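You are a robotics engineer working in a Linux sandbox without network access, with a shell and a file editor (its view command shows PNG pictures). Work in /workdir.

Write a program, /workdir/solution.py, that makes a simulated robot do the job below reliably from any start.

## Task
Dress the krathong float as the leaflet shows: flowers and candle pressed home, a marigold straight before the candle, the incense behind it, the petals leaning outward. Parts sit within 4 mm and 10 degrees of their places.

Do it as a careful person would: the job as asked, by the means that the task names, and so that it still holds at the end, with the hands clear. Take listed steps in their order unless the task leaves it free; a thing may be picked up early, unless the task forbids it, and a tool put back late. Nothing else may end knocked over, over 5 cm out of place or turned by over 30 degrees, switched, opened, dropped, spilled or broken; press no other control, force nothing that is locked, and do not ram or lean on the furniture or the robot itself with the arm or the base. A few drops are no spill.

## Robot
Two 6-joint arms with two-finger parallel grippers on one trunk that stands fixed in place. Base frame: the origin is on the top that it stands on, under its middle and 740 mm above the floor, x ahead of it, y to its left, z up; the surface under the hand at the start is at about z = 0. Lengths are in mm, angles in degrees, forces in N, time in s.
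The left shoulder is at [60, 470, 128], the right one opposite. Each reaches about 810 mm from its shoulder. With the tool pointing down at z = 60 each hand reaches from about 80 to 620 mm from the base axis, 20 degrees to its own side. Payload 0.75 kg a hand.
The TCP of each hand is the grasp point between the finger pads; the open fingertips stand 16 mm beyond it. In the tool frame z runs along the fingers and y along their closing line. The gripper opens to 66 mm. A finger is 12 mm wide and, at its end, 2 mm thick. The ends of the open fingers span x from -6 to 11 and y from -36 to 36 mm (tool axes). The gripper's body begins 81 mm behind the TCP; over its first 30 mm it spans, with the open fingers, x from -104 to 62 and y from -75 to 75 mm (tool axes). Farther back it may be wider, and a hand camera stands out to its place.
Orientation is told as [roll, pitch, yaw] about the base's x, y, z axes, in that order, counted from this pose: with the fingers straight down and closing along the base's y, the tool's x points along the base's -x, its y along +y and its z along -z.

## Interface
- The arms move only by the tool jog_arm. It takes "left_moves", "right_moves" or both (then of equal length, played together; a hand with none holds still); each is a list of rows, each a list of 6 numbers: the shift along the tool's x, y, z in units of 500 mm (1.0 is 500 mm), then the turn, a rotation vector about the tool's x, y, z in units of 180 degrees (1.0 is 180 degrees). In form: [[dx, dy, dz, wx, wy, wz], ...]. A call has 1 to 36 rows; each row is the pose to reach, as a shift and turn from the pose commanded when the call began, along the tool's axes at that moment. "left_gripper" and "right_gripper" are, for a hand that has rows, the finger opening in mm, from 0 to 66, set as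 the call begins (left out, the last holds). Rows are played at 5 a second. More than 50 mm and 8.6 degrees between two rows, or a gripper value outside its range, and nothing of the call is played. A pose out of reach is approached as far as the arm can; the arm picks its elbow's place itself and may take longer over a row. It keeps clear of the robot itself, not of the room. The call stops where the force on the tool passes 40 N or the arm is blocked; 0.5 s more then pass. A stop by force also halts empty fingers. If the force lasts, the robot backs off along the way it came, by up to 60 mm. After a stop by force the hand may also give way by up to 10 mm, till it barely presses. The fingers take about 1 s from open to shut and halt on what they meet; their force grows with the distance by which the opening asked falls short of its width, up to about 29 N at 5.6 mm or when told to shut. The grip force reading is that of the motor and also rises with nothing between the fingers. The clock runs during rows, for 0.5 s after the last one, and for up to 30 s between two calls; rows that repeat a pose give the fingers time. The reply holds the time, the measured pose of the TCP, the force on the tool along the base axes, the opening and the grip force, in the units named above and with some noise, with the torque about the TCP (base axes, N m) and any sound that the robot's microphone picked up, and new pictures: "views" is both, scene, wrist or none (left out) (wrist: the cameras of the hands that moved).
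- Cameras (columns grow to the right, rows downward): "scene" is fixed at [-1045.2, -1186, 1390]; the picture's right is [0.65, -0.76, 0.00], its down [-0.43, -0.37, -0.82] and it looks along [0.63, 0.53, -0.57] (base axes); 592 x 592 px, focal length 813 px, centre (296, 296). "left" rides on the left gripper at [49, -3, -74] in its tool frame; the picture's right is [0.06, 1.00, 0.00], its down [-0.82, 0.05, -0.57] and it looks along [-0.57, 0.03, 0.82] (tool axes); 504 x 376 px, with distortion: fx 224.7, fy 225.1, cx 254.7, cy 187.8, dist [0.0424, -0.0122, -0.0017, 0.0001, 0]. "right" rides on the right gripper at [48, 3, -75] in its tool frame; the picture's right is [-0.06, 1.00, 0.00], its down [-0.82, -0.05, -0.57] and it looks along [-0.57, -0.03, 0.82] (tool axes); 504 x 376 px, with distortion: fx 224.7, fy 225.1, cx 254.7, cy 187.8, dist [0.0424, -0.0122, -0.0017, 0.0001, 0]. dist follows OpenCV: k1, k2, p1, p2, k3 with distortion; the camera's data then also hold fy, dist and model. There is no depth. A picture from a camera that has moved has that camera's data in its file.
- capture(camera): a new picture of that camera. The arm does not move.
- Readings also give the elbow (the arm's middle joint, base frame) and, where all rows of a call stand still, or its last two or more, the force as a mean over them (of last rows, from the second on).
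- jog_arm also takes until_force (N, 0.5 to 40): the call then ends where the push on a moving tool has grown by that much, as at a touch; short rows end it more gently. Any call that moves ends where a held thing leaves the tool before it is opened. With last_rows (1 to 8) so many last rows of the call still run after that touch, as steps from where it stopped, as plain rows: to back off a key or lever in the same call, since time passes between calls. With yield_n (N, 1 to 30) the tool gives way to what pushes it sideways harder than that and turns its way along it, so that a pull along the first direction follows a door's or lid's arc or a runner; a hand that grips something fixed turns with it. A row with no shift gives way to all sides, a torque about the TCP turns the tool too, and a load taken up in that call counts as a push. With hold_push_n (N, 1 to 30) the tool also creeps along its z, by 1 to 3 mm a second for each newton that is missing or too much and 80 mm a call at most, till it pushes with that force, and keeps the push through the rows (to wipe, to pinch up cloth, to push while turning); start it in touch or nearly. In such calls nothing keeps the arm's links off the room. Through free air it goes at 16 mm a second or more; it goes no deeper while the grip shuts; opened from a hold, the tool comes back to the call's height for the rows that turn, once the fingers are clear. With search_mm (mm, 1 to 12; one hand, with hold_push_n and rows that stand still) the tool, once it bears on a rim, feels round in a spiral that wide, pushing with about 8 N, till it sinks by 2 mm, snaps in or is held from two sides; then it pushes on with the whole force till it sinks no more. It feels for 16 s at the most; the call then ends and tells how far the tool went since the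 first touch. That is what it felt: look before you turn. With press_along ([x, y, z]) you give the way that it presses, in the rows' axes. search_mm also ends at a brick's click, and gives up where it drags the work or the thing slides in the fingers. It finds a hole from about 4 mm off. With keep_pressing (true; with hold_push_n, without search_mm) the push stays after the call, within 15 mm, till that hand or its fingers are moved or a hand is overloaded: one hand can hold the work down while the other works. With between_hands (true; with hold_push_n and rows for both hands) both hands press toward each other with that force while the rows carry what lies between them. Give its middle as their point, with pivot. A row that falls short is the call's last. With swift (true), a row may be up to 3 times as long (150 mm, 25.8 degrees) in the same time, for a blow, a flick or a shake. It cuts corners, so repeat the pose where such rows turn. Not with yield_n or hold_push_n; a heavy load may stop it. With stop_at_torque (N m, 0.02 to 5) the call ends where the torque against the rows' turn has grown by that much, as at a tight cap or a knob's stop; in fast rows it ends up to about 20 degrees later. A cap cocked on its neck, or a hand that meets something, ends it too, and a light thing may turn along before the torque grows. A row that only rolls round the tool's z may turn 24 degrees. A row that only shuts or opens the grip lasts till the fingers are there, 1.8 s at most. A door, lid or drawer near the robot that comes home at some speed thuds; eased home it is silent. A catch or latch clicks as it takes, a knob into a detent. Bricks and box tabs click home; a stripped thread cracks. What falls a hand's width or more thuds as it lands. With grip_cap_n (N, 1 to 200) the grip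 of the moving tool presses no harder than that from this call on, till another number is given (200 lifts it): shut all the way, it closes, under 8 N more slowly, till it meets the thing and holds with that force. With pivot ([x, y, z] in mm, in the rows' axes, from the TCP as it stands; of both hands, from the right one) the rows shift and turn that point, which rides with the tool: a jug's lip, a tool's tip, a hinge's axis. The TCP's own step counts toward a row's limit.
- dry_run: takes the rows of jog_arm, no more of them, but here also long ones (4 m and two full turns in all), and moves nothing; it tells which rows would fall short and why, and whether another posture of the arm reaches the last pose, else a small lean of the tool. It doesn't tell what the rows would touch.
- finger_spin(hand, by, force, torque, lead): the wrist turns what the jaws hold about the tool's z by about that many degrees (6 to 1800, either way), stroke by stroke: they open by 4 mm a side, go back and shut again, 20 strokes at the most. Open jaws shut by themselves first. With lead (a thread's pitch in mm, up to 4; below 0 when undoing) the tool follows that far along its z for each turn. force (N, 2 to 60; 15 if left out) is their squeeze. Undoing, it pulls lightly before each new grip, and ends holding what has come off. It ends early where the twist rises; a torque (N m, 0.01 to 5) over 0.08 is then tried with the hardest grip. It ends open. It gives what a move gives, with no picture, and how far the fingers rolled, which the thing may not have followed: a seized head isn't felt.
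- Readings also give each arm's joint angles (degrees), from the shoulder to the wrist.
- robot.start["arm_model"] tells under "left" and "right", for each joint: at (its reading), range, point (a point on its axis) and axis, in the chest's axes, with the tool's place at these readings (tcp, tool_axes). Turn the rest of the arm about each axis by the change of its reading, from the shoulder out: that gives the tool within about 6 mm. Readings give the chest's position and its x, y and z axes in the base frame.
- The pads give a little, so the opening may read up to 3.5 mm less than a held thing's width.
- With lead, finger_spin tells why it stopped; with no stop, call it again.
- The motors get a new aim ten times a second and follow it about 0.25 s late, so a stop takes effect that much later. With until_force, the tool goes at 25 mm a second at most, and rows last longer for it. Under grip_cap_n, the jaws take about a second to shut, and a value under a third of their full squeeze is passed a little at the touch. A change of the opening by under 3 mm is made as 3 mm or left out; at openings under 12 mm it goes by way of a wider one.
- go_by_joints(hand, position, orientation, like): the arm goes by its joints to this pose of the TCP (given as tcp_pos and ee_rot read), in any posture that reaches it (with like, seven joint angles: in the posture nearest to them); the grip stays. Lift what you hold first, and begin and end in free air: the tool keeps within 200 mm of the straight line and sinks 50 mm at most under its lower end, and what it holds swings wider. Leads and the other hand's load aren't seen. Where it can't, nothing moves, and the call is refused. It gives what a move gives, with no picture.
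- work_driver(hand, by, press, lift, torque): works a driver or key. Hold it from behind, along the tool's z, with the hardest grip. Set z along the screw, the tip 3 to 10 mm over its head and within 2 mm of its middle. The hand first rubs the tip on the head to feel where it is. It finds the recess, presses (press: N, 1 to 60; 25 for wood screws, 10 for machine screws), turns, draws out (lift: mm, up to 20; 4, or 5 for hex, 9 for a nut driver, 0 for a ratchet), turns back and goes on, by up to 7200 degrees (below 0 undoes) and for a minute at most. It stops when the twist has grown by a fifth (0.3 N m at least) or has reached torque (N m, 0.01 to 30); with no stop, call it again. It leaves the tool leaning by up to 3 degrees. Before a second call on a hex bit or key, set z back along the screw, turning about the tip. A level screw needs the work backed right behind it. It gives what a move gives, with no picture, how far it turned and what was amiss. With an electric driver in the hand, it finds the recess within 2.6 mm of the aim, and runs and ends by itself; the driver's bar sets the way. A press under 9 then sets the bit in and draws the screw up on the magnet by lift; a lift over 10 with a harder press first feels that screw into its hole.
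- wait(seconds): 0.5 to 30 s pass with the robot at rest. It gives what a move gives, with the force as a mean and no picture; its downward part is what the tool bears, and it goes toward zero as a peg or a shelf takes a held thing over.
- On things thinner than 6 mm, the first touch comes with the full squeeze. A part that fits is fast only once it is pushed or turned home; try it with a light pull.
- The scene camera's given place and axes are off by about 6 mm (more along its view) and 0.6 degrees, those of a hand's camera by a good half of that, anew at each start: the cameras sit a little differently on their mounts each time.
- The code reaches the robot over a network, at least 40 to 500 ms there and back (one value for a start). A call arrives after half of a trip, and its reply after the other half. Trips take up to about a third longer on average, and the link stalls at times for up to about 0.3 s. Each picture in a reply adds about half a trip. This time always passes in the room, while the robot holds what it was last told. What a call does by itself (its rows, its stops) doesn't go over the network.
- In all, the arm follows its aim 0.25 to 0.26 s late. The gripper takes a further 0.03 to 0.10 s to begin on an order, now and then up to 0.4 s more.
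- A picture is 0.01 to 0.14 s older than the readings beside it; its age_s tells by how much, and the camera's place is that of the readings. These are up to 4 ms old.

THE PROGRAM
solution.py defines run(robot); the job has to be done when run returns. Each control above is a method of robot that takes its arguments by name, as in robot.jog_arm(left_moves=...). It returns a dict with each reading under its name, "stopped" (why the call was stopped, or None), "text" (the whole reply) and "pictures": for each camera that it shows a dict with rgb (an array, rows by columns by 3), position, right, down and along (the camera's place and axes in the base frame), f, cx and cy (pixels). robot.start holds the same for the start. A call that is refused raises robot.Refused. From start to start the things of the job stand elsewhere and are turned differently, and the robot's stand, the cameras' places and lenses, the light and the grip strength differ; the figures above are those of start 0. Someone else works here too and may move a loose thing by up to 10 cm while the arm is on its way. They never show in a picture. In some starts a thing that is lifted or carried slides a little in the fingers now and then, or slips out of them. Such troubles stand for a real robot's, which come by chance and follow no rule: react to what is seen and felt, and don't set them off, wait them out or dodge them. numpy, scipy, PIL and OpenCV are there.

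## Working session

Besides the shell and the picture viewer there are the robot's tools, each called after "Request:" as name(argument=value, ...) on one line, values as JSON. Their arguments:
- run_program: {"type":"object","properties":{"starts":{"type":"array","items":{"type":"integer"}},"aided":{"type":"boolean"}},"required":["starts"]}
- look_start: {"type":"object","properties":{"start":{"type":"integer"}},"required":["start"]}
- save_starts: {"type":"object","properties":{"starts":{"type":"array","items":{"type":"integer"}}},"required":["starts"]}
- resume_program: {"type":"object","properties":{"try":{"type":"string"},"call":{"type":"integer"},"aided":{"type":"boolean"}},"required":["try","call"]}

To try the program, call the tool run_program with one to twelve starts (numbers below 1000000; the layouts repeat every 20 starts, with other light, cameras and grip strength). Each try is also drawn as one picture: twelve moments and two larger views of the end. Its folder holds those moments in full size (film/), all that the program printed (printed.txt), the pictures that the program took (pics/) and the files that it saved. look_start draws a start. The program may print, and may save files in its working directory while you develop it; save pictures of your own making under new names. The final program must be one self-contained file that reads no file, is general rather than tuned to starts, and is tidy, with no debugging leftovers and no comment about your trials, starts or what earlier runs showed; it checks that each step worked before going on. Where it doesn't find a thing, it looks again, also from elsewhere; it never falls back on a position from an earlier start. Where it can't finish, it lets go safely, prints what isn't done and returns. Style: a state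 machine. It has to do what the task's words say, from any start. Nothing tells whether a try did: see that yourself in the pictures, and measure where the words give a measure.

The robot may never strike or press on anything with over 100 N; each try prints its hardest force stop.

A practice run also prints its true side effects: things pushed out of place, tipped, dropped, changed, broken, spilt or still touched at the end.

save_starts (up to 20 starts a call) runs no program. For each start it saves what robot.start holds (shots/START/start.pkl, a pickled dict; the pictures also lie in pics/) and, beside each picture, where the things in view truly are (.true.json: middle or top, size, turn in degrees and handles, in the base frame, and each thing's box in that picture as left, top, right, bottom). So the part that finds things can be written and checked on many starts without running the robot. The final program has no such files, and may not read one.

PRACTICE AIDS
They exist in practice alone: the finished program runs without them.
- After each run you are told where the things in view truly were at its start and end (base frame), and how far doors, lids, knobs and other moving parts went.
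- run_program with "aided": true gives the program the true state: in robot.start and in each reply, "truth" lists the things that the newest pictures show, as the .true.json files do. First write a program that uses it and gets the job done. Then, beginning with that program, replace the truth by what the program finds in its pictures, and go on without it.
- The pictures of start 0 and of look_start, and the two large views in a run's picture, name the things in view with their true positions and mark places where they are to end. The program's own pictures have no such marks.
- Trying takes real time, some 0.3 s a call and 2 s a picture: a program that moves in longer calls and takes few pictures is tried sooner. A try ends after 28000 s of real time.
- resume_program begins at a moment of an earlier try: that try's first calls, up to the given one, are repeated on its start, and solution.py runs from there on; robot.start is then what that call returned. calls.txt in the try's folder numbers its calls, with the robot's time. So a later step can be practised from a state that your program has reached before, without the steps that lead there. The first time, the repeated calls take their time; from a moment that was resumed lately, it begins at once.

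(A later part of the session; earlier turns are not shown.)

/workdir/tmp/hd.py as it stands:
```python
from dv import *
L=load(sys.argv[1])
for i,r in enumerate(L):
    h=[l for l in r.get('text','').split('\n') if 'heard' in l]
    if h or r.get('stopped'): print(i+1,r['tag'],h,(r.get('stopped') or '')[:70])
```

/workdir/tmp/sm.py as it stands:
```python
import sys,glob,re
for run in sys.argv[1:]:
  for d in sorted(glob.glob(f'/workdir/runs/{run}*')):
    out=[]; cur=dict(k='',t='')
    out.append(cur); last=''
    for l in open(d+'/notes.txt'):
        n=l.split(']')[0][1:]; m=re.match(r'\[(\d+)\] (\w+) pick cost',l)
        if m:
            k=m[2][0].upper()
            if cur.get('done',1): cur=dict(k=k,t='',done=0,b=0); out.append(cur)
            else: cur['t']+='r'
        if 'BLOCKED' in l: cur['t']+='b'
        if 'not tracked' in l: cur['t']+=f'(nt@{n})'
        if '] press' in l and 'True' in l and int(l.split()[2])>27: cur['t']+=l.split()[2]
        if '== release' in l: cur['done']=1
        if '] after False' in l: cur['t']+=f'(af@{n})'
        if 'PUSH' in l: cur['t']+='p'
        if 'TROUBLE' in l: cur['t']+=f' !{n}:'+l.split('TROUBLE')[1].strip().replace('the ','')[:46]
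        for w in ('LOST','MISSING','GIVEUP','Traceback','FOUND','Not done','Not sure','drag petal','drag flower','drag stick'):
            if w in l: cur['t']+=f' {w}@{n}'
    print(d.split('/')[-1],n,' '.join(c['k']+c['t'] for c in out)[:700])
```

Request:
run_program(starts=[128,129,130,131,132,133,134,135,137,138,143,156], aided=true)

```text
start 128: the program ran to its end; ended at 965 s after 635 calls; force stops 0; side effects: none; picture: runs/052_start128/film.png
truly, at the start (base frame, mm): banana trunk slice middle [422.0, 144.0, 18.0], turned -174.0 degrees; folded leaf petal middle [300.0, 496.0, 50.0], turned -126.0 degrees; folded leaf petal middle [246.0, 423.0, 50.0], turned -126.0 degrees; folded leaf petal middle [346.0, 461.0, 50.0], turned -126.0 degrees; folded leaf petal middle [293.0, 389.0, 50.0], turned -126.0 degrees; folded leaf petal middle [393.0, 427.0, 50.0], turned -126.0 degrees; folded leaf petal middle [340.0, 354.0, 50.0], turned -126.0 degrees; folded leaf petal middle [440.0, 393.0, 50.0], turned -126.0 degrees; folded leaf petal middle [386.0, 320.0, 50.0], turned -126.0 degrees; incense stick middle [319.0, -236.0, 74.0], turned -89.0 degrees; incense stick middle [369.0, -236.0, 74.0], turned -89.0 degrees; incense stick middle [419.0, -235.0, 74.0], turned -89.0 degrees; marigold flower middle [179.0, -83.0, 28.0], turned -70.0 degrees; globe amaranth flower middle [197.0, -135.0, 27.0], turned -70.0 degrees; marigold flower middle [230.0, -65.0, 28.0], turned -70.0 degrees; globe amaranth flower middle [249.0, -117.0, 27.0], turned -70.0 degrees
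truly, at the end (base frame, mm): banana trunk slice middle [226.0, 106.0, 18.0], turned 173.0 degrees; folded leaf petal middle [142.0, 83.0, 60.0], turned -75.0 degrees; folded leaf petal middle [183.0, 31.0, 60.0], turned -30.0 degrees; folded leaf petal middle [150.0, 149.0, 60.0], turned -120.0 degrees; folded leaf petal middle [248.0, 22.0, 60.0], turned 15.0 degrees; folded leaf petal middle [204.0, 190.0, 60.0], turned -165.0 degrees; folded leaf petal middle [301.0, 63.0, 60.0], turned 60.0 degrees; folded leaf petal middle [269.0, 182.0, 60.0], turned 150.0 degrees; folded leaf petal middle [309.0, 129.0, 60.0], turned 105.0 degrees; incense stick middle [246.0, 93.0, 84.0], turned 60.0 degrees; incense stick middle [226.0, 85.0, 84.0], turned 4.0 degrees; incense stick middle [206.0, 100.0, 84.0], turned -32.0 degrees; marigold flower middle [232.0, 159.0, 38.0], turned 120.0 degrees; globe amaranth flower middle [268.0, 139.0, 37.0], turned -155.0 degrees; marigold flower middle [219.0, 54.0, 38.0], turned -99.0 degrees; globe amaranth flower middle [258.0, 64.0, 37.0], turned 115.0 degrees
[634] == choose
[634] == finish

start 129: the program ran to its end; ended at 989 s after 552 calls; force stops 0; side effects: none; picture: runs/052_start129/film.png
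truly, at the start (base frame, mm): banana trunk slice middle [207.0, 30.0, 18.0], turned 23.0 degrees; folded leaf petal middle [203.0, 334.0, 50.0], turned -101.0 degrees; folded leaf petal middle [186.0, 245.0, 50.0], turned -101.0 degrees; folded leaf petal middle [260.0, 323.0, 50.0], turned -101.0 degrees; folded leaf petal middle [243.0, 234.0, 50.0], turned -101.0 degrees; folded leaf petal middle [317.0, 312.0, 50.0], turned -101.0 degrees; folded leaf petal middle [300.0, 224.0, 50.0], turned -101.0 degrees; folded leaf petal middle [374.0, 302.0, 50.0], turned -101.0 degrees; folded leaf petal middle [357.0, 213.0, 50.0], turned -101.0 degrees; incense stick middle [201.0, -312.0, 74.0], turned -91.0 degrees; incense stick middle [251.0, -313.0, 74.0], turned -91.0 degrees; incense stick middle [301.0, -313.0, 74.0], turned -91.0 degrees; marigold flower middle [179.0, -183.0, 28.0], turned -74.0 degrees; globe amaranth flower middle [194.0, -236.0, 27.0], turned -74.0 degrees; marigold flower middle [232.0, -168.0, 28.0], turned -74.0 degrees; globe amaranth flower middle [247.0, -221.0, 27.0], turned -74.0 degrees
truly, at the end (base frame, mm): banana trunk slice middle [222.0, 98.0, 18.0], turned 22.0 degrees; folded leaf petal middle [221.0, 11.0, 60.0], turned 0.0 degrees; folded leaf petal middle [284.0, 37.0, 60.0], turned 45.0 degrees; folded leaf petal middle [161.0, 36.0, 60.0], turned -45.0 degrees; folded leaf petal middle [135.0, 98.0, 60.0], turned -90.0 degrees; folded leaf petal middle [160.0, 159.0, 60.0], turned -135.0 degrees; folded leaf petal middle [309.0, 98.0, 60.0], turned 90.0 degrees; folded leaf petal middle [223.0, 185.0, 60.0], turned 180.0 degrees; folded leaf petal middle [284.0, 159.0, 60.0], turned 135.0 degrees; incense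 stick middle [197.0, 103.0, 84.0], turned 130.0 degrees; incense stick middle [219.0, 115.0, 84.0], turned 84.0 degrees; incense stick middle [237.0, 119.0, 84.0], turned 90.0 degrees; marigold flower middle [271.0, 118.0, 38.0], turned 123.0 degrees; globe amaranth flower middle [202.0, 49.0, 37.0], turned 134.0 degrees; marigold flower middle [242.0, 49.0, 38.0], turned 62.0 degrees; globe amaranth flower middle [173.0, 118.0, 37.0], turned 84.0 degrees
[551] == choose
[551] == finish

start 130: the program ran to its end; ended at 974 s after 566 calls; force stops 0; side effects: none; picture: runs/052_start130/film.png
truly, at the start (base frame, mm): banana trunk slice middle [222.0, -13.0, 18.0], turned 89.0 degrees; folded leaf petal middle [328.0, 276.0, 50.0], turned -99.0 degrees; folded leaf petal middle [314.0, 187.0, 50.0], turned -99.0 degrees; folded leaf petal middle [385.0, 268.0, 50.0], turned -99.0 degrees; folded leaf petal middle [372.0, 179.0, 50.0], turned -99.0 degrees; folded leaf petal middle [442.0, 259.0, 50.0], turned -99.0 degrees; folded leaf petal middle [429.0, 170.0, 50.0], turned -99.0 degrees; folded leaf petal middle [500.0, 250.0, 50.0], turned -99.0 degrees; folded leaf petal middle [486.0, 161.0, 50.0], turned -99.0 degrees; incense stick middle [368.0, -369.0, 74.0], turned -63.0 degrees; incense stick middle [458.0, -323.0, 74.0], turned -63.0 degrees; marigold flower middle [282.0, -180.0, 28.0], turned -79.0 degrees; globe amaranth flower middle [293.0, -234.0, 27.0], turned -79.0 degrees; marigold flower middle [336.0, -170.0, 28.0], turned -79.0 degrees; globe amaranth flower middle [347.0, -223.0, 27.0], turned -79.0 degrees; marigold flower middle [390.0, -159.0, 28.0], turned -79.0 degrees
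truly, at the end (base frame, mm): banana trunk slice middle [145.0, 165.0, 18.0], turned 78.0 degrees; folded leaf petal middle [230.0, 180.0, 60.0], turned 100.0 degrees; folded leaf petal middle [216.0, 116.0, 60.0], turned 55.0 degrees; folded leaf petal middle [195.0, 236.0, 60.0], turned 145.0 degrees; folded leaf petal middle [59.0, 149.0, 60.0], turned -80.0 degrees; folded leaf petal middle [130.0, 251.0, 60.0], turned -170.0 degrees; folded leaf petal middle [73.0, 214.0, 60.0], turned -125.0 degrees; folded leaf petal middle [161.0, 80.0, 60.0], turned 10.0 degrees; folded leaf petal middle [95.0, 93.0, 60.0], turned -35.0 degrees; incense stick middle [126.0, 148.0, 84.0], turned 136.0 degrees; incense stick middle [123.0, 167.0, 84.0], turned 99.0 degrees; incense stick middle [134.0, 182.0, 84.0], turned 49.0 degrees; marigold flower middle [156.0, 217.0, 38.0], turned -169.0 degrees; globe amaranth flower middle [116.0, 209.0, 37.0], turned -39.0 degrees; marigold flower middle [93.0, 176.0, 38.0], turned -2.0 degrees; globe amaranth flower middle [174.0, 120.0, 37.0], turned 109.0 degrees
[565] == choose
[565] == finish

start 131: the program ran to its end; ended at 1109 s after 575 calls; force stops 0; side effects: krathong petal broken; picture: runs/052_start131/film.png
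truly, at the start (base frame, mm): banana trunk slice middle [365.0, 4.0, 18.0], turned -77.0 degrees; folded leaf petal middle [261.0, 366.0, 50.0], turned -109.0 degrees; folded leaf petal middle [231.0, 281.0, 50.0], turned -109.0 degrees; folded leaf petal middle [315.0, 347.0, 50.0], turned -109.0 degrees; folded leaf petal middle [285.0, 262.0, 50.0], turned -109.0 degrees; folded leaf petal middle [370.0, 327.0, 50.0], turned -109.0 degrees; folded leaf petal middle [340.0, 242.0, 50.0], turned -109.0 degrees; folded leaf petal middle [425.0, 308.0, 50.0], turned -109.0 degrees; folded leaf petal middle [395.0, 223.0, 50.0], turned -109.0 degrees; incense stick middle [323.0, -354.0, 74.0], turned -96.0 degrees; incense stick middle [373.0, -359.0, 74.0], turned -96.0 degrees; incense stick middle [423.0, -364.0, 74.0], turned -96.0 degrees; marigold flower middle [167.0, -167.0, 28.0], turned -92.0 degrees; globe amaranth flower middle [165.0, -222.0, 27.0], turned -92.0 degrees; marigold flower middle [222.0, -170.0, 28.0], turned -92.0 degrees; globe amaranth flower middle [220.0, -225.0, 27.0], turned -92.0 degrees
truly, at the end (base frame, mm): banana trunk slice middle [210.0, 77.0, 18.0], turned -87.0 degrees; folded leaf petal middle [181.0, -5.0, 60.0], turned -20.0 degrees; folded leaf petal middle [247.0, -2.0, 60.0], turned 25.0 degrees; folded leaf petal middle [131.0, 40.0, 60.0], turned -65.0 degrees; folded leaf petal middle [128.0, 106.0, 60.0], turned -110.0 degrees; folded leaf petal middle [292.0, 47.0, 60.0], turned 70.0 degrees; folded leaf petal middle [289.0, 113.0, 60.0], turned 115.0 degrees; folded leaf petal middle [174.0, 156.0, 60.0], turned -155.0 degrees; folded leaf petal middle [240.0, 158.0, 60.0], turned 160.0 degrees; incense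 stick middle [220.0, 92.0, 84.0], turned 130.0 degrees; incense stick middle [229.0, 81.0, 84.0], turned 115.0 degrees; incense stick middle [225.0, 62.0, 84.0], turned 55.0 degrees; marigold flower middle [263.0, 79.0, 38.0], turned 103.0 degrees; globe amaranth flower middle [171.0, 112.0, 37.0], turned 65.0 degrees; marigold flower middle [157.0, 74.0, 38.0], turned -100.0 degrees; globe amaranth flower middle [174.0, 38.0, 37.0], turned -143.0 degrees
[574] == choose
[574] == finish

start 132: the program ran to its end; ended at 911 s after 550 calls; force stops 0; side effects: none; picture: runs/052_start132/film.png
truly, at the start (base frame, mm): banana trunk slice middle [404.0, 121.0, 18.0], turned 151.0 degrees; folded leaf petal middle [269.0, 394.0, 50.0], turned -87.0 degrees; folded leaf petal middle [327.0, 397.0, 50.0], turned -87.0 degrees; folded leaf petal middle [331.0, 307.0, 50.0], turned -87.0 degrees; folded leaf petal middle [385.0, 400.0, 50.0], turned -87.0 degrees; folded leaf petal middle [389.0, 310.0, 50.0], turned -87.0 degrees; folded leaf petal middle [443.0, 402.0, 50.0], turned -87.0 degrees; folded leaf petal middle [447.0, 313.0, 50.0], turned -87.0 degrees; incense stick middle [237.0, -242.0, 74.0], turned -89.0 degrees; incense stick middle [287.0, -241.0, 74.0], turned -89.0 degrees; incense stick middle [337.0, -241.0, 74.0], turned -89.0 degrees; marigold flower middle [296.0, -73.0, 28.0], turned -80.0 degrees; globe amaranth flower middle [305.0, -127.0, 27.0], turned -80.0 degrees; marigold flower middle [350.0, -63.0, 28.0], turned -80.0 degrees; globe amaranth flower middle [359.0, -117.0, 27.0], turned -80.0 degrees; marigold flower middle [404.0, -54.0, 28.0], turned -80.0 degrees
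truly, at the end (base frame, mm): banana trunk slice middle [247.0, 111.0, 18.0], turned 137.0 degrees; folded leaf petal middle [217.0, 30.0, 60.0], turned -20.0 degrees; folded leaf petal middle [328.0, 82.0, 60.0], turned 70.0 degrees; folded leaf petal middle [168.0, 74.0, 60.0], turned -65.0 degrees; folded leaf petal middle [165.0, 141.0, 60.0], turned -110.0 degrees; folded leaf petal middle [283.0, 32.0, 60.0], turned 25.0 degrees; folded leaf petal middle [326.0, 148.0, 60.0], turned 115.0 degrees; folded leaf petal middle [209.0, 190.0, 60.0], turned -155.0 degrees; folded leaf petal middle [277.0, 193.0, 60.0], turned 160.0 degrees; incense stick middle [222.0, 112.0, 84.0], turned 40.0 degrees; incense stick middle [230.0, 99.0, 84.0], turned 113.0 degrees; incense stick middle [256.0, 90.0, 84.0], turned 130.0 degrees; marigold flower middle [208.0, 147.0, 38.0], turned -31.0 degrees; globe amaranth flower middle [244.0, 164.0, 37.0], turned 18.0 degrees; marigold flower middle [282.0, 150.0, 38.0], turned -51.0 degrees; globe amaranth flower middle [300.0, 114.0, 37.0], turned 72.0 degrees
[549] == choose
[549] == finish

start 133: the program ran to its end; ended at 876 s after 566 calls; force stops 0; side effects: none; picture: runs/052_start133/film.png
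truly, at the start (base frame, mm): banana trunk slice middle [321.0, 42.0, 18.0], turned -29.0 degrees; folded leaf petal middle [239.0, 386.0, 50.0], turned -118.0 degrees; folded leaf petal middle [196.0, 307.0, 50.0], turned -118.0 degrees; folded leaf petal middle [290.0, 359.0, 50.0], turned -118.0 degrees; folded leaf petal middle [248.0, 279.0, 50.0], turned -118.0 degrees; folded leaf petal middle [341.0, 332.0, 50.0], turned -118.0 degrees; folded leaf petal middle [299.0, 252.0, 50.0], turned -118.0 degrees; folded leaf petal middle [392.0, 304.0, 50.0], turned -118.0 degrees; folded leaf petal middle [350.0, 225.0, 50.0], turned -118.0 degrees; incense stick middle [385.0, -346.0, 74.0], turned -83.0 degrees; incense stick middle [435.0, -340.0, 74.0], turned -83.0 degrees; incense stick middle [484.0, -334.0, 74.0], turned -83.0 degrees; marigold flower middle [257.0, -175.0, 28.0], turned -92.0 degrees; globe amaranth flower middle [255.0, -230.0, 27.0], turned -92.0 degrees; marigold flower middle [312.0, -177.0, 28.0], turned -92.0 degrees; globe amaranth flower middle [310.0, -232.0, 27.0], turned -92.0 degrees
truly, at the end (base frame, mm): banana trunk slice middle [239.0, 114.0, 18.0], turned -26.0 degrees; folded leaf petal middle [232.0, 27.0, 60.0], turned -4.0 degrees; folded leaf petal middle [173.0, 57.0, 60.0], turned -49.0 degrees; folded leaf petal middle [295.0, 48.0, 60.0], turned 41.0 degrees; folded leaf petal middle [152.0, 120.0, 60.0], turned -94.0 degrees; folded leaf petal middle [182.0, 180.0, 60.0], turned -139.0 degrees; folded leaf petal middle [325.0, 108.0, 60.0], turned 86.0 degrees; folded leaf petal middle [245.0, 201.0, 60.0], turned 176.0 degrees; folded leaf petal middle [304.0, 171.0, 60.0], turned 131.0 degrees;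 incense stick middle [259.0, 113.0, 84.0], turned 122.0 degrees; incense stick middle [247.0, 127.0, 84.0], turned -19.0 degrees; incense stick middle [226.0, 129.0, 84.0], turned -71.0 degrees; marigold flower middle [262.0, 161.0, 38.0], turned -153.0 degrees; globe amaranth flower middle [188.0, 97.0, 37.0], turned 92.0 degrees; marigold flower middle [286.0, 90.0, 38.0], turned 30.0 degrees; globe amaranth flower middle [255.0, 64.0, 37.0], turned 118.0 degrees
[565] == choose
[565] == finish

start 134: the program ran to its end; ended at 910 s after 555 calls; force stops 0; side effects: none; picture: runs/052_start134/film.png
truly, at the start (base frame, mm): banana trunk slice middle [255.0, 78.0, 18.0], turned 104.0 degrees; folded leaf petal middle [205.0, 431.0, 50.0], turned -106.0 degrees; folded leaf petal middle [180.0, 344.0, 50.0], turned -106.0 degrees; folded leaf petal middle [261.0, 414.0, 50.0], turned -106.0 degrees; folded leaf petal middle [236.0, 328.0, 50.0], turned -106.0 degrees; folded leaf petal middle [317.0, 398.0, 50.0], turned -106.0 degrees; folded leaf petal middle [292.0, 312.0, 50.0], turned -106.0 degrees; folded leaf petal middle [372.0, 382.0, 50.0], turned -106.0 degrees; folded leaf petal middle [347.0, 296.0, 50.0], turned -106.0 degrees; incense stick middle [275.0, -270.0, 74.0], turned -99.0 degrees; incense stick middle [324.0, -277.0, 74.0], turned -99.0 degrees; incense stick middle [374.0, -285.0, 74.0], turned -99.0 degrees; marigold flower middle [264.0, -72.0, 28.0], turned -95.0 degrees; globe amaranth flower middle [260.0, -127.0, 27.0], turned -95.0 degrees; marigold flower middle [319.0, -77.0, 28.0], turned -95.0 degrees; globe amaranth flower middle [315.0, -132.0, 27.0], turned -95.0 degrees
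truly, at the end (base frame, mm): banana trunk slice middle [217.0, 103.0, 18.0], turned 102.0 degrees; folded leaf petal middle [201.0, 18.0, 60.0], turned -11.0 degrees; folded leaf petal middle [145.0, 54.0, 60.0], turned -56.0 degrees; folded leaf petal middle [266.0, 32.0, 60.0], turned 34.0 degrees; folded leaf petal middle [131.0, 120.0, 60.0], turned -101.0 degrees; folded leaf petal middle [288.0, 152.0, 60.0], turned 124.0 degrees; folded leaf petal middle [302.0, 88.0, 60.0], turned 79.0 degrees; folded leaf petal middle [233.0, 189.0, 60.0], turned 169.0 degrees; folded leaf petal middle [168.0, 175.0, 60.0], turned -146.0 degrees; incense stick middle [210.0, 87.0, 84.0], turned -150.0 degrees; incense stick middle [196.0, 103.0, 84.0], turned 170.0 degrees; incense stick middle [198.0, 119.0, 84.0], turned 124.0 degrees; marigold flower middle [206.0, 155.0, 38.0], turned -155.0 degrees; globe amaranth flower middle [172.0, 132.0, 37.0], turned 97.0 degrees; marigold flower middle [165.0, 92.0, 38.0], turned 16.0 degrees; globe amaranth flower middle [246.0, 148.0, 37.0], turned 23.0 degrees
[553] == choose
[553] == finish

start 135: the program ran to its end; ended at 1150 s after 584 calls; force stops 0; side effects: none; picture: runs/052_start135/film.png
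truly, at the start (base frame, mm): banana trunk slice middle [216.0, 136.0, 18.0], turned 109.0 degrees; folded leaf petal middle [194.0, 407.0, 50.0], turned -84.0 degrees; folded leaf petal middle [204.0, 318.0, 50.0], turned -84.0 degrees; folded leaf petal middle [252.0, 414.0, 50.0], turned -84.0 degrees; folded leaf petal middle [261.0, 324.0, 50.0], turned -84.0 degrees; folded leaf petal middle [309.0, 420.0, 50.0], turned -84.0 degrees; folded leaf petal middle [319.0, 330.0, 50.0], turned -84.0 degrees; folded leaf petal middle [367.0, 426.0, 50.0], turned -84.0 degrees; folded leaf petal middle [377.0, 337.0, 50.0], turned -84.0 degrees; incense stick middle [225.0, -247.0, 74.0], turned -73.0 degrees; incense stick middle [273.0, -232.0, 74.0], turned -73.0 degrees; incense stick middle [321.0, -217.0, 74.0], turned -73.0 degrees; marigold flower middle [182.0, -50.0, 28.0], turned -83.0 degrees; globe amaranth flower middle [189.0, -104.0, 27.0], turned -83.0 degrees; marigold flower middle [237.0, -43.0, 28.0], turned -83.0 degrees; globe amaranth flower middle [243.0, -98.0, 27.0], turned -83.0 degrees
truly, at the end (base frame, mm): banana trunk slice middle [242.0, 92.0, 18.0], turned 112.0 degrees; folded leaf petal middle [242.0, 6.0, 60.0], turned 0.0 degrees; folded leaf petal middle [304.0, 31.0, 60.0], turned 45.0 degrees; folded leaf petal middle [180.0, 32.0, 60.0], turned -45.0 degrees; folded leaf petal middle [329.0, 92.0, 60.0], turned 90.0 degrees; folded leaf petal middle [155.0, 93.0, 60.0], turned -90.0 degrees; folded leaf petal middle [304.0, 153.0, 60.0], turned 135.0 degrees; folded leaf petal middle [181.0, 154.0, 60.0], turned -135.0 degrees; folded leaf petal middle [243.0, 179.0, 60.0], turned 180.0 degrees; incense stick middle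 [241.0, 72.0, 84.0], turned -130.0 degrees; incense stick middle [228.0, 87.0, 84.0], turned -152.0 degrees; incense stick middle [228.0, 106.0, 84.0], turned -177.0 degrees; marigold flower middle [222.0, 141.0, 38.0], turned -166.0 degrees; globe amaranth flower middle [193.0, 113.0, 37.0], turned 162.0 degrees; marigold flower middle [193.0, 72.0, 38.0], turned 27.0 degrees; globe amaranth flower middle [263.0, 141.0, 37.0], turned 26.0 degrees
[582] == choose
[582] == finish

start 137: the program ran to its end; ended at 889 s after 549 calls; force stops 0; side effects: none; picture: runs/052_start137/film.png
truly, at the start (base frame, mm): banana trunk slice middle [299.0, 20.0, 18.0], turned -117.0 degrees; folded leaf petal middle [312.0, 302.0, 50.0], turned -68.0 degrees; folded leaf petal middle [346.0, 219.0, 50.0], turned -68.0 degrees; folded leaf petal middle [366.0, 324.0, 50.0], turned -68.0 degrees; folded leaf petal middle [400.0, 240.0, 50.0], turned -68.0 degrees; folded leaf petal middle [420.0, 345.0, 50.0], turned -68.0 degrees; folded leaf petal middle [453.0, 262.0, 50.0], turned -68.0 degrees; folded leaf petal middle [474.0, 367.0, 50.0], turned -68.0 degrees; folded leaf petal middle [507.0, 284.0, 50.0], turned -68.0 degrees; incense stick middle [363.0, -314.0, 74.0], turned -115.0 degrees; incense stick middle [408.0, -336.0, 74.0], turned -115.0 degrees; incense stick middle [453.0, -357.0, 74.0], turned -115.0 degrees; marigold flower middle [203.0, -153.0, 28.0], turned -90.0 degrees; globe amaranth flower middle [203.0, -208.0, 27.0], turned -90.0 degrees; marigold flower middle [258.0, -153.0, 28.0], turned -90.0 degrees; globe amaranth flower middle [258.0, -208.0, 27.0], turned -90.0 degrees
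truly, at the end (base frame, mm): banana trunk slice middle [226.0, 108.0, 18.0], turned -122.0 degrees; folded leaf petal middle [155.0, 57.0, 60.0], turned -54.0 degrees; folded leaf petal middle [276.0, 38.0, 60.0], turned 36.0 degrees; folded leaf petal middle [311.0, 94.0, 60.0], turned 81.0 degrees; folded leaf petal middle [140.0, 122.0, 60.0], turned -99.0 degrees; folded leaf petal middle [296.0, 159.0, 60.0], turned 126.0 degrees; folded leaf petal middle [175.0, 179.0, 60.0], turned -144.0 degrees; folded leaf petal middle [239.0, 194.0, 60.0], turned 171.0 degrees; folded leaf petal middle [212.0, 23.0, 60.0], turned -9.0 degrees; incense stick middle [244.0, 113.0, 84.0], turned 81.0 degrees; incense stick middle [239.0, 101.0, 84.0], turned 57.0 degrees; incense stick middle [229.0, 89.0, 84.0], turned -133.0 degrees; marigold flower middle [253.0, 154.0, 38.0], turned 119.0 degrees; globe amaranth flower middle [277.0, 121.0, 37.0], turned -115.0 degrees; marigold flower middle [198.0, 63.0, 38.0], turned 70.0 degrees; globe amaranth flower middle [238.0, 57.0, 37.0], turned 1.0 degrees
[547] == choose
[547] == finish

start 138: the program ran to its end; ended at 948 s after 594 calls; force stops 0; side effects: none; picture: runs/052_start138/film.png
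truly, at the start (base frame, mm): banana trunk slice middle [193.0, 91.0, 18.0], turned -69.0 degrees; folded leaf petal middle [182.0, 396.0, 50.0], turned -84.0 degrees; folded leaf petal middle [240.0, 402.0, 50.0], turned -84.0 degrees; folded leaf petal middle [249.0, 313.0, 50.0], turned -84.0 degrees; folded leaf petal middle [298.0, 408.0, 50.0], turned -84.0 degrees; folded leaf petal middle [307.0, 318.0, 50.0], turned -84.0 degrees; folded leaf petal middle [355.0, 414.0, 50.0], turned -84.0 degrees; folded leaf petal middle [364.0, 324.0, 50.0], turned -84.0 degrees; incense stick middle [192.0, -291.0, 74.0], turned -127.0 degrees; incense stick middle [232.0, -321.0, 74.0], turned -127.0 degrees; incense stick middle [272.0, -351.0, 74.0], turned -127.0 degrees; marigold flower middle [162.0, -81.0, 28.0], turned -88.0 degrees; globe amaranth flower middle [165.0, -136.0, 27.0], turned -88.0 degrees; marigold flower middle [217.0, -79.0, 28.0], turned -88.0 degrees; globe amaranth flower middle [220.0, -134.0, 27.0], turned -88.0 degrees; marigold flower middle [272.0, -77.0, 28.0], turned -88.0 degrees
truly, at the end (base frame, mm): banana trunk slice middle [250.0, 120.0, 18.0], turned -62.0 degrees; folded leaf petal middle [195.0, 52.0, 60.0], turned -39.0 degrees; folded leaf petal middle [163.0, 111.0, 60.0], turned -84.0 degrees; folded leaf petal middle [258.0, 33.0, 60.0], turned 6.0 degrees; folded leaf petal middle [183.0, 175.0, 60.0], turned -129.0 degrees; folded leaf petal middle [318.0, 65.0, 60.0], turned 51.0 degrees; folded leaf petal middle [241.0, 206.0, 60.0], turned -174.0 degrees; folded leaf petal middle [336.0, 129.0, 60.0], turned 96.0 degrees; folded leaf petal middle [305.0, 187.0, 60.0], turned 141.0 degrees; incense stick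 middle [249.0, 144.0, 84.0], turned 51.0 degrees; incense stick middle [267.0, 125.0, 84.0], turned 89.0 degrees; incense stick middle [272.0, 112.0, 84.0], turned 71.0 degrees; marigold flower middle [225.0, 166.0, 38.0], turned -138.0 degrees; globe amaranth flower middle [301.0, 105.0, 37.0], turned -123.0 degrees; marigold flower middle [275.0, 73.0, 38.0], turned -98.0 degrees; globe amaranth flower middle [199.0, 135.0, 37.0], turned -93.0 degrees
[592] == choose
[592] == finish

start 143: the program ran to its end; ended at 1138 s after 564 calls; force stops 0; side effects: none; picture: runs/052_start143/film.png
truly, at the start (base frame, mm): banana trunk slice middle [201.0, 23.0, 18.0], turned 131.0 degrees; folded leaf petal middle [147.0, 294.0, 50.0], turned -73.0 degrees; folded leaf petal middle [173.0, 208.0, 50.0], turned -73.0 degrees; folded leaf petal middle [203.0, 311.0, 50.0], turned -73.0 degrees; folded leaf petal middle [229.0, 225.0, 50.0], turned -73.0 degrees; folded leaf petal middle [258.0, 328.0, 50.0], turned -73.0 degrees; folded leaf petal middle [284.0, 241.0, 50.0], turned -73.0 degrees; folded leaf petal middle [314.0, 344.0, 50.0], turned -73.0 degrees; folded leaf petal middle [340.0, 258.0, 50.0], turned -73.0 degrees; incense stick middle [269.0, -354.0, 74.0], turned -91.0 degrees; incense stick middle [319.0, -355.0, 74.0], turned -91.0 degrees; incense stick middle [369.0, -356.0, 74.0], turned -91.0 degrees; marigold flower middle [141.0, -176.0, 28.0], turned -89.0 degrees; globe amaranth flower middle [141.0, -231.0, 27.0], turned -89.0 degrees; marigold flower middle [196.0, -175.0, 28.0], turned -89.0 degrees; globe amaranth flower middle [196.0, -230.0, 27.0], turned -89.0 degrees
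truly, at the end (base frame, mm): banana trunk slice middle [225.0, 77.0, 18.0], turned 119.0 degrees; folded leaf petal middle [235.0, -9.0, 60.0], turned 7.0 degrees; folded leaf petal middle [312.0, 88.0, 60.0], turned 97.0 degrees; folded leaf petal middle [139.0, 66.0, 60.0], turned -83.0 degrees; folded leaf petal middle [172.0, 9.0, 60.0], turned -38.0 degrees; folded leaf petal middle [293.0, 23.0, 60.0], turned 52.0 degrees; folded leaf petal middle [157.0, 131.0, 60.0], turned -128.0 degrees; folded leaf petal middle [279.0, 146.0, 60.0], turned 142.0 degrees; folded leaf petal middle [215.0, 163.0, 60.0], turned -173.0 degrees; incense stick middle [220.0, 57.0, 84.0], turned -113.0 degrees; incense stick middle [206.0, 65.0, 84.0], turned -143.0 degrees; incense stick middle [206.0, 83.0, 84.0], turned 149.0 degrees; marigold flower middle [199.0, 123.0, 38.0], turned -137.0 degrees; globe amaranth flower middle [276.0, 63.0, 37.0], turned -121.0 degrees; marigold flower middle [251.0, 31.0, 38.0], turned 59.0 degrees; globe amaranth flower middle [174.0, 91.0, 37.0], turned 2.0 degrees
[563] == choose
[563] == finish

start 156: the program ran to its end; ended at 987 s after 592 calls; force stops 0; side effects: none; picture: runs/052_start156/film.png
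truly, at the start (base frame, mm): banana trunk slice middle [230.0, -2.0, 18.0], turned -7.0 degrees; folded leaf petal middle [284.0, 389.0, 50.0], turned -115.0 degrees; folded leaf petal middle [247.0, 308.0, 50.0], turned -115.0 degrees; folded leaf petal middle [337.0, 365.0, 50.0], turned -115.0 degrees; folded leaf petal middle [299.0, 283.0, 50.0], turned -115.0 degrees; folded leaf petal middle [390.0, 340.0, 50.0], turned -115.0 degrees; folded leaf petal middle [352.0, 259.0, 50.0], turned -115.0 degrees; folded leaf petal middle [442.0, 316.0, 50.0], turned -115.0 degrees; folded leaf petal middle [404.0, 234.0, 50.0], turned -115.0 degrees; incense stick middle [377.0, -355.0, 74.0], turned -100.0 degrees; incense stick middle [426.0, -364.0, 74.0], turned -100.0 degrees; incense stick middle [476.0, -372.0, 74.0], turned -100.0 degrees; marigold flower middle [190.0, -173.0, 28.0], turned -79.0 degrees; globe amaranth flower middle [200.0, -227.0, 27.0], turned -79.0 degrees; marigold flower middle [244.0, -163.0, 28.0], turned -79.0 degrees; globe amaranth flower middle [254.0, -217.0, 27.0], turned -79.0 degrees
truly, at the end (base frame, mm): banana trunk slice middle [203.0, 92.0, 18.0], turned -18.0 degrees; folded leaf petal middle [210.0, 5.0, 60.0], turned 5.0 degrees; folded leaf petal middle [147.0, 26.0, 60.0], turned -40.0 degrees; folded leaf petal middle [270.0, 36.0, 60.0], turned 50.0 degrees; folded leaf petal middle [137.0, 148.0, 60.0], turned -130.0 degrees; folded leaf petal middle [117.0, 84.0, 60.0], turned -85.0 degrees; folded leaf petal middle [196.0, 178.0, 60.0], turned -175.0 degrees; folded leaf petal middle [290.0, 99.0, 60.0], turned 95.0 degrees; folded leaf petal middle [259.0, 159.0, 60.0], turned 140.0 degrees; incense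 stick middle [221.0, 96.0, 84.0], turned 110.0 degrees; incense stick middle [207.0, 108.0, 84.0], turned -40.0 degrees; incense stick middle [188.0, 106.0, 84.0], turned -135.0 degrees; marigold flower middle [219.0, 142.0, 38.0], turned -143.0 degrees; globe amaranth flower middle [156.0, 68.0, 37.0], turned 103.0 degrees; marigold flower middle [187.0, 41.0, 38.0], turned -151.0 degrees; globe amaranth flower middle [228.0, 45.0, 37.0], turned 127.0 degrees
[591] == choose
[591] == finish
```

```bash
cd /workdir/tmp && python sm.py 052; python rad.py 052 | grep -E "True|False|creep 2"; cat pg.py; python pg.py 052_start131; cat fo.py
```

```text
052_start128 634  M M(nt@80)r M M A A A A Cb I Ibbb Ibb P(nt@443)r P P P P P P P
052_start129 551  M M35 M M A A A A C I I I P P P P P P P P
052_start130 565  M M M M A A A A C Ib Ib Ib P P P P P P P P
052_start131 574  M M M M A A A A C Ib I Ib P P P P P P P P
052_start132 549  M M M M A A A A C I I I P P P P P P P P
052_start133 565  M M M M A A A A Cb I Ib I P P P P P P P P
052_start134 553  M M M M A A A A C I I I P P P P P P P P drag petal@520r
052_start135 582  M M31 M M A A A A Cb I Ib I P P P P P P P P drag petal@548r
052_start137 547  M M M M A A A A C I I I P P P P P P P P
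052_start138 592  M M M M A A A A C I Ib Ibb P P P P P P P P drag petal@560r
052_start143 563  M M M M A A A A C Ibb I I P P P P P P P P
052_start156 591  M M M M A A A A C Ibbbb I Irrb P P P P P P P P
marigold free creep 2 48 [0.03 0.06 0.03] [0.94 0.58 1.47] slope r/z [0.51 0.01]
    True 48 after creep [-0.49 -0.15  0.3 ] [0.79 0.54 1.09] before [0.08 0.09 4.5 ] [0.98 0.8  1.52]
    False 0 after creep nan nan before nan nan
amaranth free creep 2 45 [ 0.24 -0.01  0.26] [0.9  0.52 1.55] slope r/z [0.43 0.13]
    True 48 after creep [-0.54 -0.1   0.55] [0.76 0.7  1.36] before [0.04 0.07 4.65] [0.94 0.72 1.6 ]
    False 0 after creep nan nan before nan nan
candle free creep 2 15 [0.82 0.03 1.17] [1.14 0.49 1.46] slope r/z [0.6  0.12]
    True 12 after creep [-0.51 -0.04  0.25] [0.87 0.49 1.8 ] before [0.95 0.06 5.3 ] [1.11 0.56 1.49]
    False 3 after creep [ 1.02 -0.17  4.1 ] [0.57 0.04 0.12] before [ 0.99 -0.63  6.6 ] [0.91 1.16 1.1 ]
incense free creep 2 56 [-0.18 -0.12 -0.22] [1.32 0.65 1.67] slope r/z [ 0.65 -0.04]
    True 37 after creep [-0.2  -0.29  0.7 ] [0.99 0.73 1.41] before [-0.41 -0.17  4.  ] [1.32 0.84 1.48]
    False 21 after creep [ 0.24 -0.13  2.7 ] [1.39 1.11 1.09] before [ 0.17 -0.2   4.2 ] [1.61 0.94 1.97]
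petal free creep 2 95 [ 0.09 -0.05  0.18] [1.11 0.49 1.15] slope r/z [ 0.73 -0.03]
    True 96 after creep [-0.65  0.1   0.4 ] [0.76 0.49 1.22] before [ 0.12 -0.22  4.65] [1.17 0.49 1.21]
    False 0 after creep nan nan before nan nan
from dv import *
import re,glob
for d in sorted(glob.glob('/workdir/runs/'+sys.argv[1]+'*')):
    L=pickle.load(open(d+'/log.pkl','rb')); out=[]; cur=None
    for i,r in enumerate(L):
        if r['call']=='capture': continue
        for s in ('left','right'):
            g=r['kw'].get(s+'_gripper')
            if g is not None and abs(g-KINDS['petal'].shut)<.01 and cur is None: cur=[s,i+1,[],[],[]]
            elif cur and cur[0]==s and g is not None and g>5:
                out.append(f"{cur[1]}:{cur[2][0]}/{min(cur[2])} {max(cur[3]):.0f}N F{max(cur[4]):.0f}"); cur=None
        if cur: s=cur[0]; cur[2].append(r[s+'_width']); cur[3].append(r[s+'_finger_force']); cur[4].append(length(np.array(r[s+'_contact_force'])))
    print(d.split('/')[-1][4:],' | '.join(out))
start131 398:4.8/4.8 19N F6 | 419:4.8/4.8 20N F10 | 444:5.2/4.8 18N F9 | 466:4.8/4.8 19N F11 | 489:4.8/4.8 19N F13 | 513:4.8/4.4 20N F6 | 535:4.8/4.8 18N F13 | 557:4.8/4.4 20N F13
# fo.py RUN a b thr: calls with large force or grip force; slice truth changes
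from dv import *
L=load(sys.argv[1]); a,b,thr=map(int,sys.argv[2:5]); last=None
for i in range(a-1,min(b,len(L))):
    r=L[i]; s=[t for t in r.get('truth',[]) if 'slice' in t['name']]
    if s:
        p=np.r_[s[0]['centre'][:2],s[0]['yaw']]
        if last is None or length(p-last)>1.5: print(i+1,'slice',p); last=p
    if r['call']!='jog_arm': continue
    side='left' if 'left_moves' in r['kw'] else 'right'; f=np.array(r[side+'_contact_force'])
    if length(f)>thr or 'grip<pick' in r['tag']: print(i+1,r['tag'],f,r[side+'_finger_force'],r[side+'_width'])
numpy/_core/fromnumeric.py:3860: RuntimeWarning: Mean of empty slice.
  return _methods._mean(a, axis=axis, dtype=dtype,
numpy/_core/_methods.py:144: RuntimeWarning: invalid value encountered in scalar divide
  ret = ret.dtype.type(ret / rcount)
numpy/_core/_methods.py:222: RuntimeWarning: Degrees of freedom <= 0 for slice
  ret = _var(a, axis=axis, dtype=dtype, out=out, ddof=ddof,
numpy/_core/_methods.py:180: RuntimeWarning: invalid value encountered in divide
  arrmean = um.true_divide(arrmean, div, out=arrmean,
numpy/_core/_methods.py:214: RuntimeWarning: invalid value encountered in scalar divide
  ret = ret.dtype.type(ret / rcount)
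```

```bash
cd /workdir/tmp && python pg.py 052; python pg.py 051; python fo.py 052_start131 365 575 11; python hd.py 052_start131 | tail -12
```

```text
start128 450:4.8/4.8 18N F13 | 474:4.8/4.8 17N F9 | 498:4.8/4.8 18N F6 | 520:4.8/4.8 17N F8 | 544:4.8/4.8 17N F11 | 567:4.8/4.8 18N F14 | 591:4.8/4.4 18N F12 | 618:4.8/4.8 19N F10
start129 376:4.5/4.5 19N F10 | 399:4.9/4.5 18N F6 | 421:4.9/4.9 17N F7 | 445:4.9/4.5 18N F6 | 467:4.9/4.9 17N F7 | 490:4.5/4.5 18N F11 | 513:4.9/4.5 18N F9 | 534:4.5/4.5 19N F12
start130 382:4.9/4.8 18N F10 | 403:4.9/4.9 18N F11 | 424:4.9/4.9 17N F10 | 448:4.9/4.9 17N F8 | 470:4.9/4.9 18N F12 | 497:4.9/4.9 18N F8 | 521:4.9/4.8 18N F10 | 546:4.9/4.8 18N F7
start131 398:4.8/4.8 19N F6 | 419:4.8/4.8 20N F10 | 444:5.2/4.8 18N F9 | 466:4.8/4.8 19N F11 | 489:4.8/4.8 19N F13 | 513:4.8/4.4 20N F6 | 535:4.8/4.8 18N F13 | 557:4.8/4.4 20N F13
start132 372:4.7/4.7 19N F7 | 396:4.7/4.7 19N F6 | 421:4.7/4.7 18N F8 | 443:4.7/4.7 20N F10 | 465:4.7/4.7 20N F10 | 489:4.7/4.7 18N F8 | 511:4.7/4.7 19N F12 | 532:4.7/4.7 18N F11
start133 391:4.8/4.6 18N F7 | 413:4.6/4.6 20N F9 | 435:4.8/4.6 18N F9 | 457:4.6/4.6 20N F7 | 479:4.8/4.6 20N F7 | 501:4.6/4.6 19N F12 | 525:4.8/4.8 18N F10 | 547:4.8/4.8 18N F11
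start134 365:4.6/4.6 20N F5 | 388:4.9/4.9 18N F8 | 410:4.9/4.9 18N F6 | 431:4.9/4.9 18N F10 | 454:4.9/4.9 17N F6 | 476:4.9/4.9 17N F9 | 499:4.9/4.9 17N F11 | 534:4.9/4.9 18N F12
start135 393:4.9/4.9 18N F6 | 415:4.9/4.6 20N F6 | 438:4.9/4.9 18N F8 | 460:4.9/4.9 18N F10 | 484:4.9/4.9 18N F5 | 506:4.9/4.9 18N F13 | 528:4.9/4.6 19N F11 | 562:4.9/4.9 18N F15
start137 370:4.9/4.5 18N F9 | 394:4.9/4.9 18N F7 | 417:4.9/4.9 18N F5 | 438:4.9/4.9 18N F6 | 461:4.9/4.5 19N F8 | 483:4.9/4.9 18N F13 | 507:4.5/4.5 20N F9 | 529:4.9/4.9 18N F12
start138 400:5.1/5.1 17N F8 | 422:5.1/5.1 16N F11 | 445:5.1/5.1 16N F8 | 470:5.1/5.1 16N F7 | 492:5.1/5.1 15N F11 | 515:5.1/5.1 16N F9 | 539:5.1/5.1 15N F11 | 574:5.1/5.1 16N F9
start143 385:4.8/4.8 18N F15 | 409:4.8/4.8 17N F6 | 431:4.8/4.8 17N F10 | 456:4.8/4.8 17N F6 | 479:4.8/4.8 18N F13 | 500:4.8/4.8 17N F8 | 523:4.8/4.8 18N F14 | 546:4.8/4.8 18N F10
start156 412:4.8/4.6 19N F8 | 435:5.0/5.0 18N F7 | 457:5.0/5.0 18N F9 | 478:5.0/5.0 18N F9 | 503:5.0/5.0 17N F11 | 528:5.0/5.0 18N F14 | 550:5.0/4.8 18N F10 | 573:4.8/4.6 19N F13
start120 377:5.7/4.8 19N F10 | 426:4.8/4.6 20N F10 | 448:5.0/5.0 18N F6 | 470:5.0/4.7 19N F9 | 491:5.0/5.0 18N F12 | 514:4.8/4.7 20N F7 | 538:4.8/4.7 19N F11 | 564:5.0/5.0 18N F8
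start121 412:4.8/4.4 19N F8 | 435:4.8/4.4 20N F9 | 458:4.8/4.8 18N F9 | 483:4.8/4.4 20N F16 | 508:4.8/4.8 18N F12 | 532:4.8/4.4 20N F10 | 557:4.8/4.4 20N F8 | 586:4.8/4.8 18N F9
start122 377:4.8/4.8 18N F8 | 400:4.6/4.5 21N F8 | 421:5.0/4.6 19N F9 | 443:4.8/4.6 20N F8 | 467:5.0/5.0 18N F9 | 489:5.0/4.8 18N F13 | 513:5.0/4.8 18N F9 | 536:4.6/4.6 20N F14
start123 652:5.2/5.2 14N F7 | 674:5.2/5.2 15N F7 | 696:5.2/5.2 15N F12 | 720:5.2/5.2 14N F8 | 744:5.2/5.2 15N F9 | 768:5.2/5.2 14N F11 | 791:5.2/5.2 15N F10 | 815:5.2/5.2 15N F12
start124 480:4.8/4.8 18N F6 | 503:4.8/4.8 18N F10 | 525:4.8/4.5 20N F7 | 549:4.8/4.8 17N F7 | 572:4.8/4.5 20N F11 | 595:4.8/4.8 18N F11 | 617:4.8/4.5 20N F10 | 642:4.8/4.8 18N F14
start125 436:4.8/4.8 18N F8 | 458:4.6/4.6 19N F8 | 480:4.8/4.8 18N F8 | 502:4.6/4.6 20N F9 | 526:4.8/4.8 18N F9 | 549:4.6/4.6 20N F8 | 571:4.8/4.6 19N F11 | 592:4.8/4.8 18N F12
start126 440:4.8/4.6 19N F10 | 462:4.9/4.8 18N F7 | 484:4.9/4.8 18N F10 | 517:4.9/4.9 17N F9 | 538:4.8/4.8 17N F14 | 563:4.9/4.9 18N F8 | 585:4.9/4.8 18N F16 | 609:4.9/4.8 18N F14
start127 387:4.8/4.8 18N F7 | 411:4.8/4.8 20N F10 | 432:4.8/4.8 20N F6 | 454:4.8/4.8 18N F11 | 478:4.8/4.8 20N F10 | 502:4.8/4.6 20N F14 | 542:4.8/4.6 21N F10 | 565:4.8/4.8 18N F11
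start136 381:4.9/4.8 18N F10 | 404:4.7/4.7 20N F6 | 425:5.0/4.9 18N F10 | 448:4.9/4.9 18N F8 | 472:4.8/4.7 19N F9 | 493:4.9/4.9 18N F11 | 516:4.9/4.9 18N F9 | 539:4.9/4.9 18N F13
start139 423:5.9/4.8 19N F11 | 470:5.0/5.0 18N F9 | 493:4.8/4.8 20N F8 | 515:4.8/4.5 20N F9 | 537:5.0/4.8 18N F12 | 560:5.0/5.0 18N F8 | 581:5.0/5.0 18N F6 | 603:4.8/4.5 20N F11
start140 421:5.0/5.0 18N F9 | 469:5.0/5.0 18N F11 | 492:5.0/5.0 18N F7 | 514:5.0/5.0 17N F9 | 536:5.0/5.0 17N F8 | 559:5.0/5.0 17N F6 | 582:5.0/5.0 18N F8 | 607:5.0/5.0 17N F12
start159 381:5.1/4.7 19N F11 | 428:4.7/4.7 19N F11 | 450:4.7/4.7 18N F6 | 472:4.7/4.7 18N F10 | 503:4.7/4.7 18N F6 | 525:4.7/4.7 18N F10 | 546:4.7/4.7 18N F7 | 568:4.7/4.7 19N F12
365 slice [313. -18. -76.]
388 bear<drag<draw_slice [ 2.3  1.8 21.4] 0.2 11.5
389 slice [208.  80. -88.]
389 bear<drag<draw_slice [  4.8 -10.1  21.3] 0.1 10.7
398 grip<pick [-3.8  2.5  0.5] 18.1 4.8
419 grip<pick [-0.5  0.6  3.2] 18.8 4.8
444 grip<pick [-1.3  2.2  1. ] 18.1 5.2
466 grip<pick [-1.9  3.6  0.6] 18.2 4.8
489 grip<pick [-1.2  0.   1.3] 17.7 4.8
504 slice [210.  78. -88.]
504 bear<relax<release [-6.  11.1 -0.9] 17.3 4.8
513 grip<pick [-0.4  1.3  2.2] 20.0 4.8
535 grip<pick [-0.3 -0.4  1. ] 17.8 4.8
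539 go<align [  5.1 -11.9   1. ] 17.9 4.8
550 go<inspect [-5.2 12.4 -2.7] 0.0 25.9
557 grip<pick [-3.8  0.8  0.1] 19.5 4.8
570 bear<push<press [-0.2 -4.6 12.6] 18.0 4.4
571 bear<relax<release [-2.9 12.2 -1.2] 17.9 4.4
573 go<inspect [-2.2 12.3 -2.9] 0.2 26.3
73 bear<push<press ['heard: snap'] 
99 bear<push<press ['heard: snap'] 
124 bear<push<press ['heard: snap'] 
149 bear<push<press ['heard: snap'] 
172 bear<push<press ['heard: snap'] 
194 go<sink ['heard: snap'] 
216 bear<push<press ['heard: snap'] 
239 bear<push<press ['heard: snap'] 
263 bear<push<press ['heard: snap'] 
```

```bash
cd /workdir && cp solution.py tmp/solution_dev_keep.py && printf 'def run(robot):\n    pass\n' > solution.py; sed -n '396,400p;486,490p' runs/052_start131/calls.txt | cut -c1-120
```

```text
396 757.8 s jog_arm
397 759.9 s jog_arm
398 762.7 s jog_arm
399 764.6 s jog_arm
400 769.2 s jog_arm
486 931.6 s capture
487 933.6 s jog_arm
488 936.2 s jog_arm
489 938.5 s jog_arm
490 940.4 s jog_arm
```

Request:
resume_program(try="052_start131", call=487, aided=true)

```text
start 131: the program ran to its end; ended at 934 s after 0 calls; force stops 0; side effects: none; picture: runs/053_start131/film.png
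truly, at the start (base frame, mm): banana trunk slice middle [365.0, 4.0, 18.0], turned -77.0 degrees; folded leaf petal middle [261.0, 366.0, 50.0], turned -109.0 degrees; folded leaf petal middle [231.0, 281.0, 50.0], turned -109.0 degrees; folded leaf petal middle [315.0, 347.0, 50.0], turned -109.0 degrees; folded leaf petal middle [285.0, 262.0, 50.0], turned -109.0 degrees; folded leaf petal middle [370.0, 327.0, 50.0], turned -109.0 degrees; folded leaf petal middle [340.0, 242.0, 50.0], turned -109.0 degrees; folded leaf petal middle [425.0, 308.0, 50.0], turned -109.0 degrees; folded leaf petal middle [395.0, 223.0, 50.0], turned -109.0 degrees; incense stick middle [323.0, -354.0, 74.0], turned -96.0 degrees; incense stick middle [373.0, -359.0, 74.0], turned -96.0 degrees; incense stick middle [423.0, -364.0, 74.0], turned -96.0 degrees; marigold flower middle [167.0, -167.0, 28.0], turned -92.0 degrees; globe amaranth flower middle [165.0, -222.0, 27.0], turned -92.0 degrees; marigold flower middle [222.0, -170.0, 28.0], turned -92.0 degrees; globe amaranth flower middle [220.0, -225.0, 27.0], turned -92.0 degrees
truly, at the end (base frame, mm): banana trunk slice middle [208.0, 79.0, 18.0], turned -88.0 degrees; folded leaf petal middle [258.0, 368.0, 50.0], turned -110.0 degrees; folded leaf petal middle [227.0, 283.0, 50.0], turned -110.0 degrees; folded leaf petal middle [312.0, 348.0, 50.0], turned -110.0 degrees; folded leaf petal middle [127.0, 109.0, 60.0], turned -111.0 degrees; folded leaf petal middle [367.0, 328.0, 50.0], turned -110.0 degrees; folded leaf petal middle [287.0, 115.0, 60.0], turned 114.0 degrees; folded leaf petal middle [173.0, 159.0, 60.0], turned -156.0 degrees; folded leaf petal middle [239.0, 160.0, 60.0], turned 159.0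 degrees; incense stick middle [219.0, 94.0, 84.0], turned 129.0 degrees; incense stick middle [225.0, 82.0, 84.0], turned 115.0 degrees; incense stick middle [223.0, 65.0, 84.0], turned 55.0 degrees; marigold flower middle [261.0, 81.0, 38.0], turned 102.0 degrees; globe amaranth flower middle [170.0, 115.0, 37.0], turned 64.0 degrees; marigold flower middle [155.0, 77.0, 38.0], turned -101.0 degrees; globe amaranth flower middle [172.0, 40.0, 37.0], turned -144.0 degrees
```

Request:
resume_program(try="052_start131", call=533, aided=true)

```text
start 131: the program ran to its end; ended at 1024 s after 0 calls; force stops 0; side effects: none; picture: runs/054_start131/film.png
truly, at the start (base frame, mm): banana trunk slice middle [365.0, 4.0, 18.0], turned -77.0 degrees; folded leaf petal middle [261.0, 366.0, 50.0], turned -109.0 degrees; folded leaf petal middle [231.0, 281.0, 50.0], turned -109.0 degrees; folded leaf petal middle [315.0, 347.0, 50.0], turned -109.0 degrees; folded leaf petal middle [285.0, 262.0, 50.0], turned -109.0 degrees; folded leaf petal middle [370.0, 327.0, 50.0], turned -109.0 degrees; folded leaf petal middle [340.0, 242.0, 50.0], turned -109.0 degrees; folded leaf petal middle [425.0, 308.0, 50.0], turned -109.0 degrees; folded leaf petal middle [395.0, 223.0, 50.0], turned -109.0 degrees; incense stick middle [323.0, -354.0, 74.0], turned -96.0 degrees; incense stick middle [373.0, -359.0, 74.0], turned -96.0 degrees; incense stick middle [423.0, -364.0, 74.0], turned -96.0 degrees; marigold flower middle [167.0, -167.0, 28.0], turned -92.0 degrees; globe amaranth flower middle [165.0, -222.0, 27.0], turned -92.0 degrees; marigold flower middle [222.0, -170.0, 28.0], turned -92.0 degrees; globe amaranth flower middle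 [220.0, -225.0, 27.0], turned -92.0 degrees
truly, at the end (base frame, mm): banana trunk slice middle [210.0, 79.0, 18.0], turned -88.0 degrees; folded leaf petal middle [256.0, 368.0, 50.0], turned -110.0 degrees; folded leaf petal middle [226.0, 283.0, 50.0], turned -110.0 degrees; folded leaf petal middle [130.0, 43.0, 60.0], turned -66.0 degrees; folded leaf petal middle [128.0, 109.0, 60.0], turned -111.0 degrees; folded leaf petal middle [291.0, 48.0, 60.0], turned 69.0 degrees; folded leaf petal middle [289.0, 114.0, 60.0], turned 114.0 degrees; folded leaf petal middle [241.0, 160.0, 60.0], turned 159.0 degrees; incense stick middle [220.0, 94.0, 84.0], turned 129.0 degrees; incense stick middle [229.0, 83.0, 84.0], turned 114.0 degrees; incense stick middle [225.0, 64.0, 84.0], turned 54.0 degrees; marigold flower middle [263.0, 80.0, 38.0], turned 102.0 degrees; marigold flower middle [157.0, 77.0, 38.0], turned -101.0 degrees; globe amaranth flower middle [173.0, 40.0, 37.0], turned -144.0 degrees; marigold flower middle [208.0, 131.0, 38.0], turned -150.0 degrees; globe amaranth flower middle [248.0, 42.0, 37.0], turned -142.0 degrees
```

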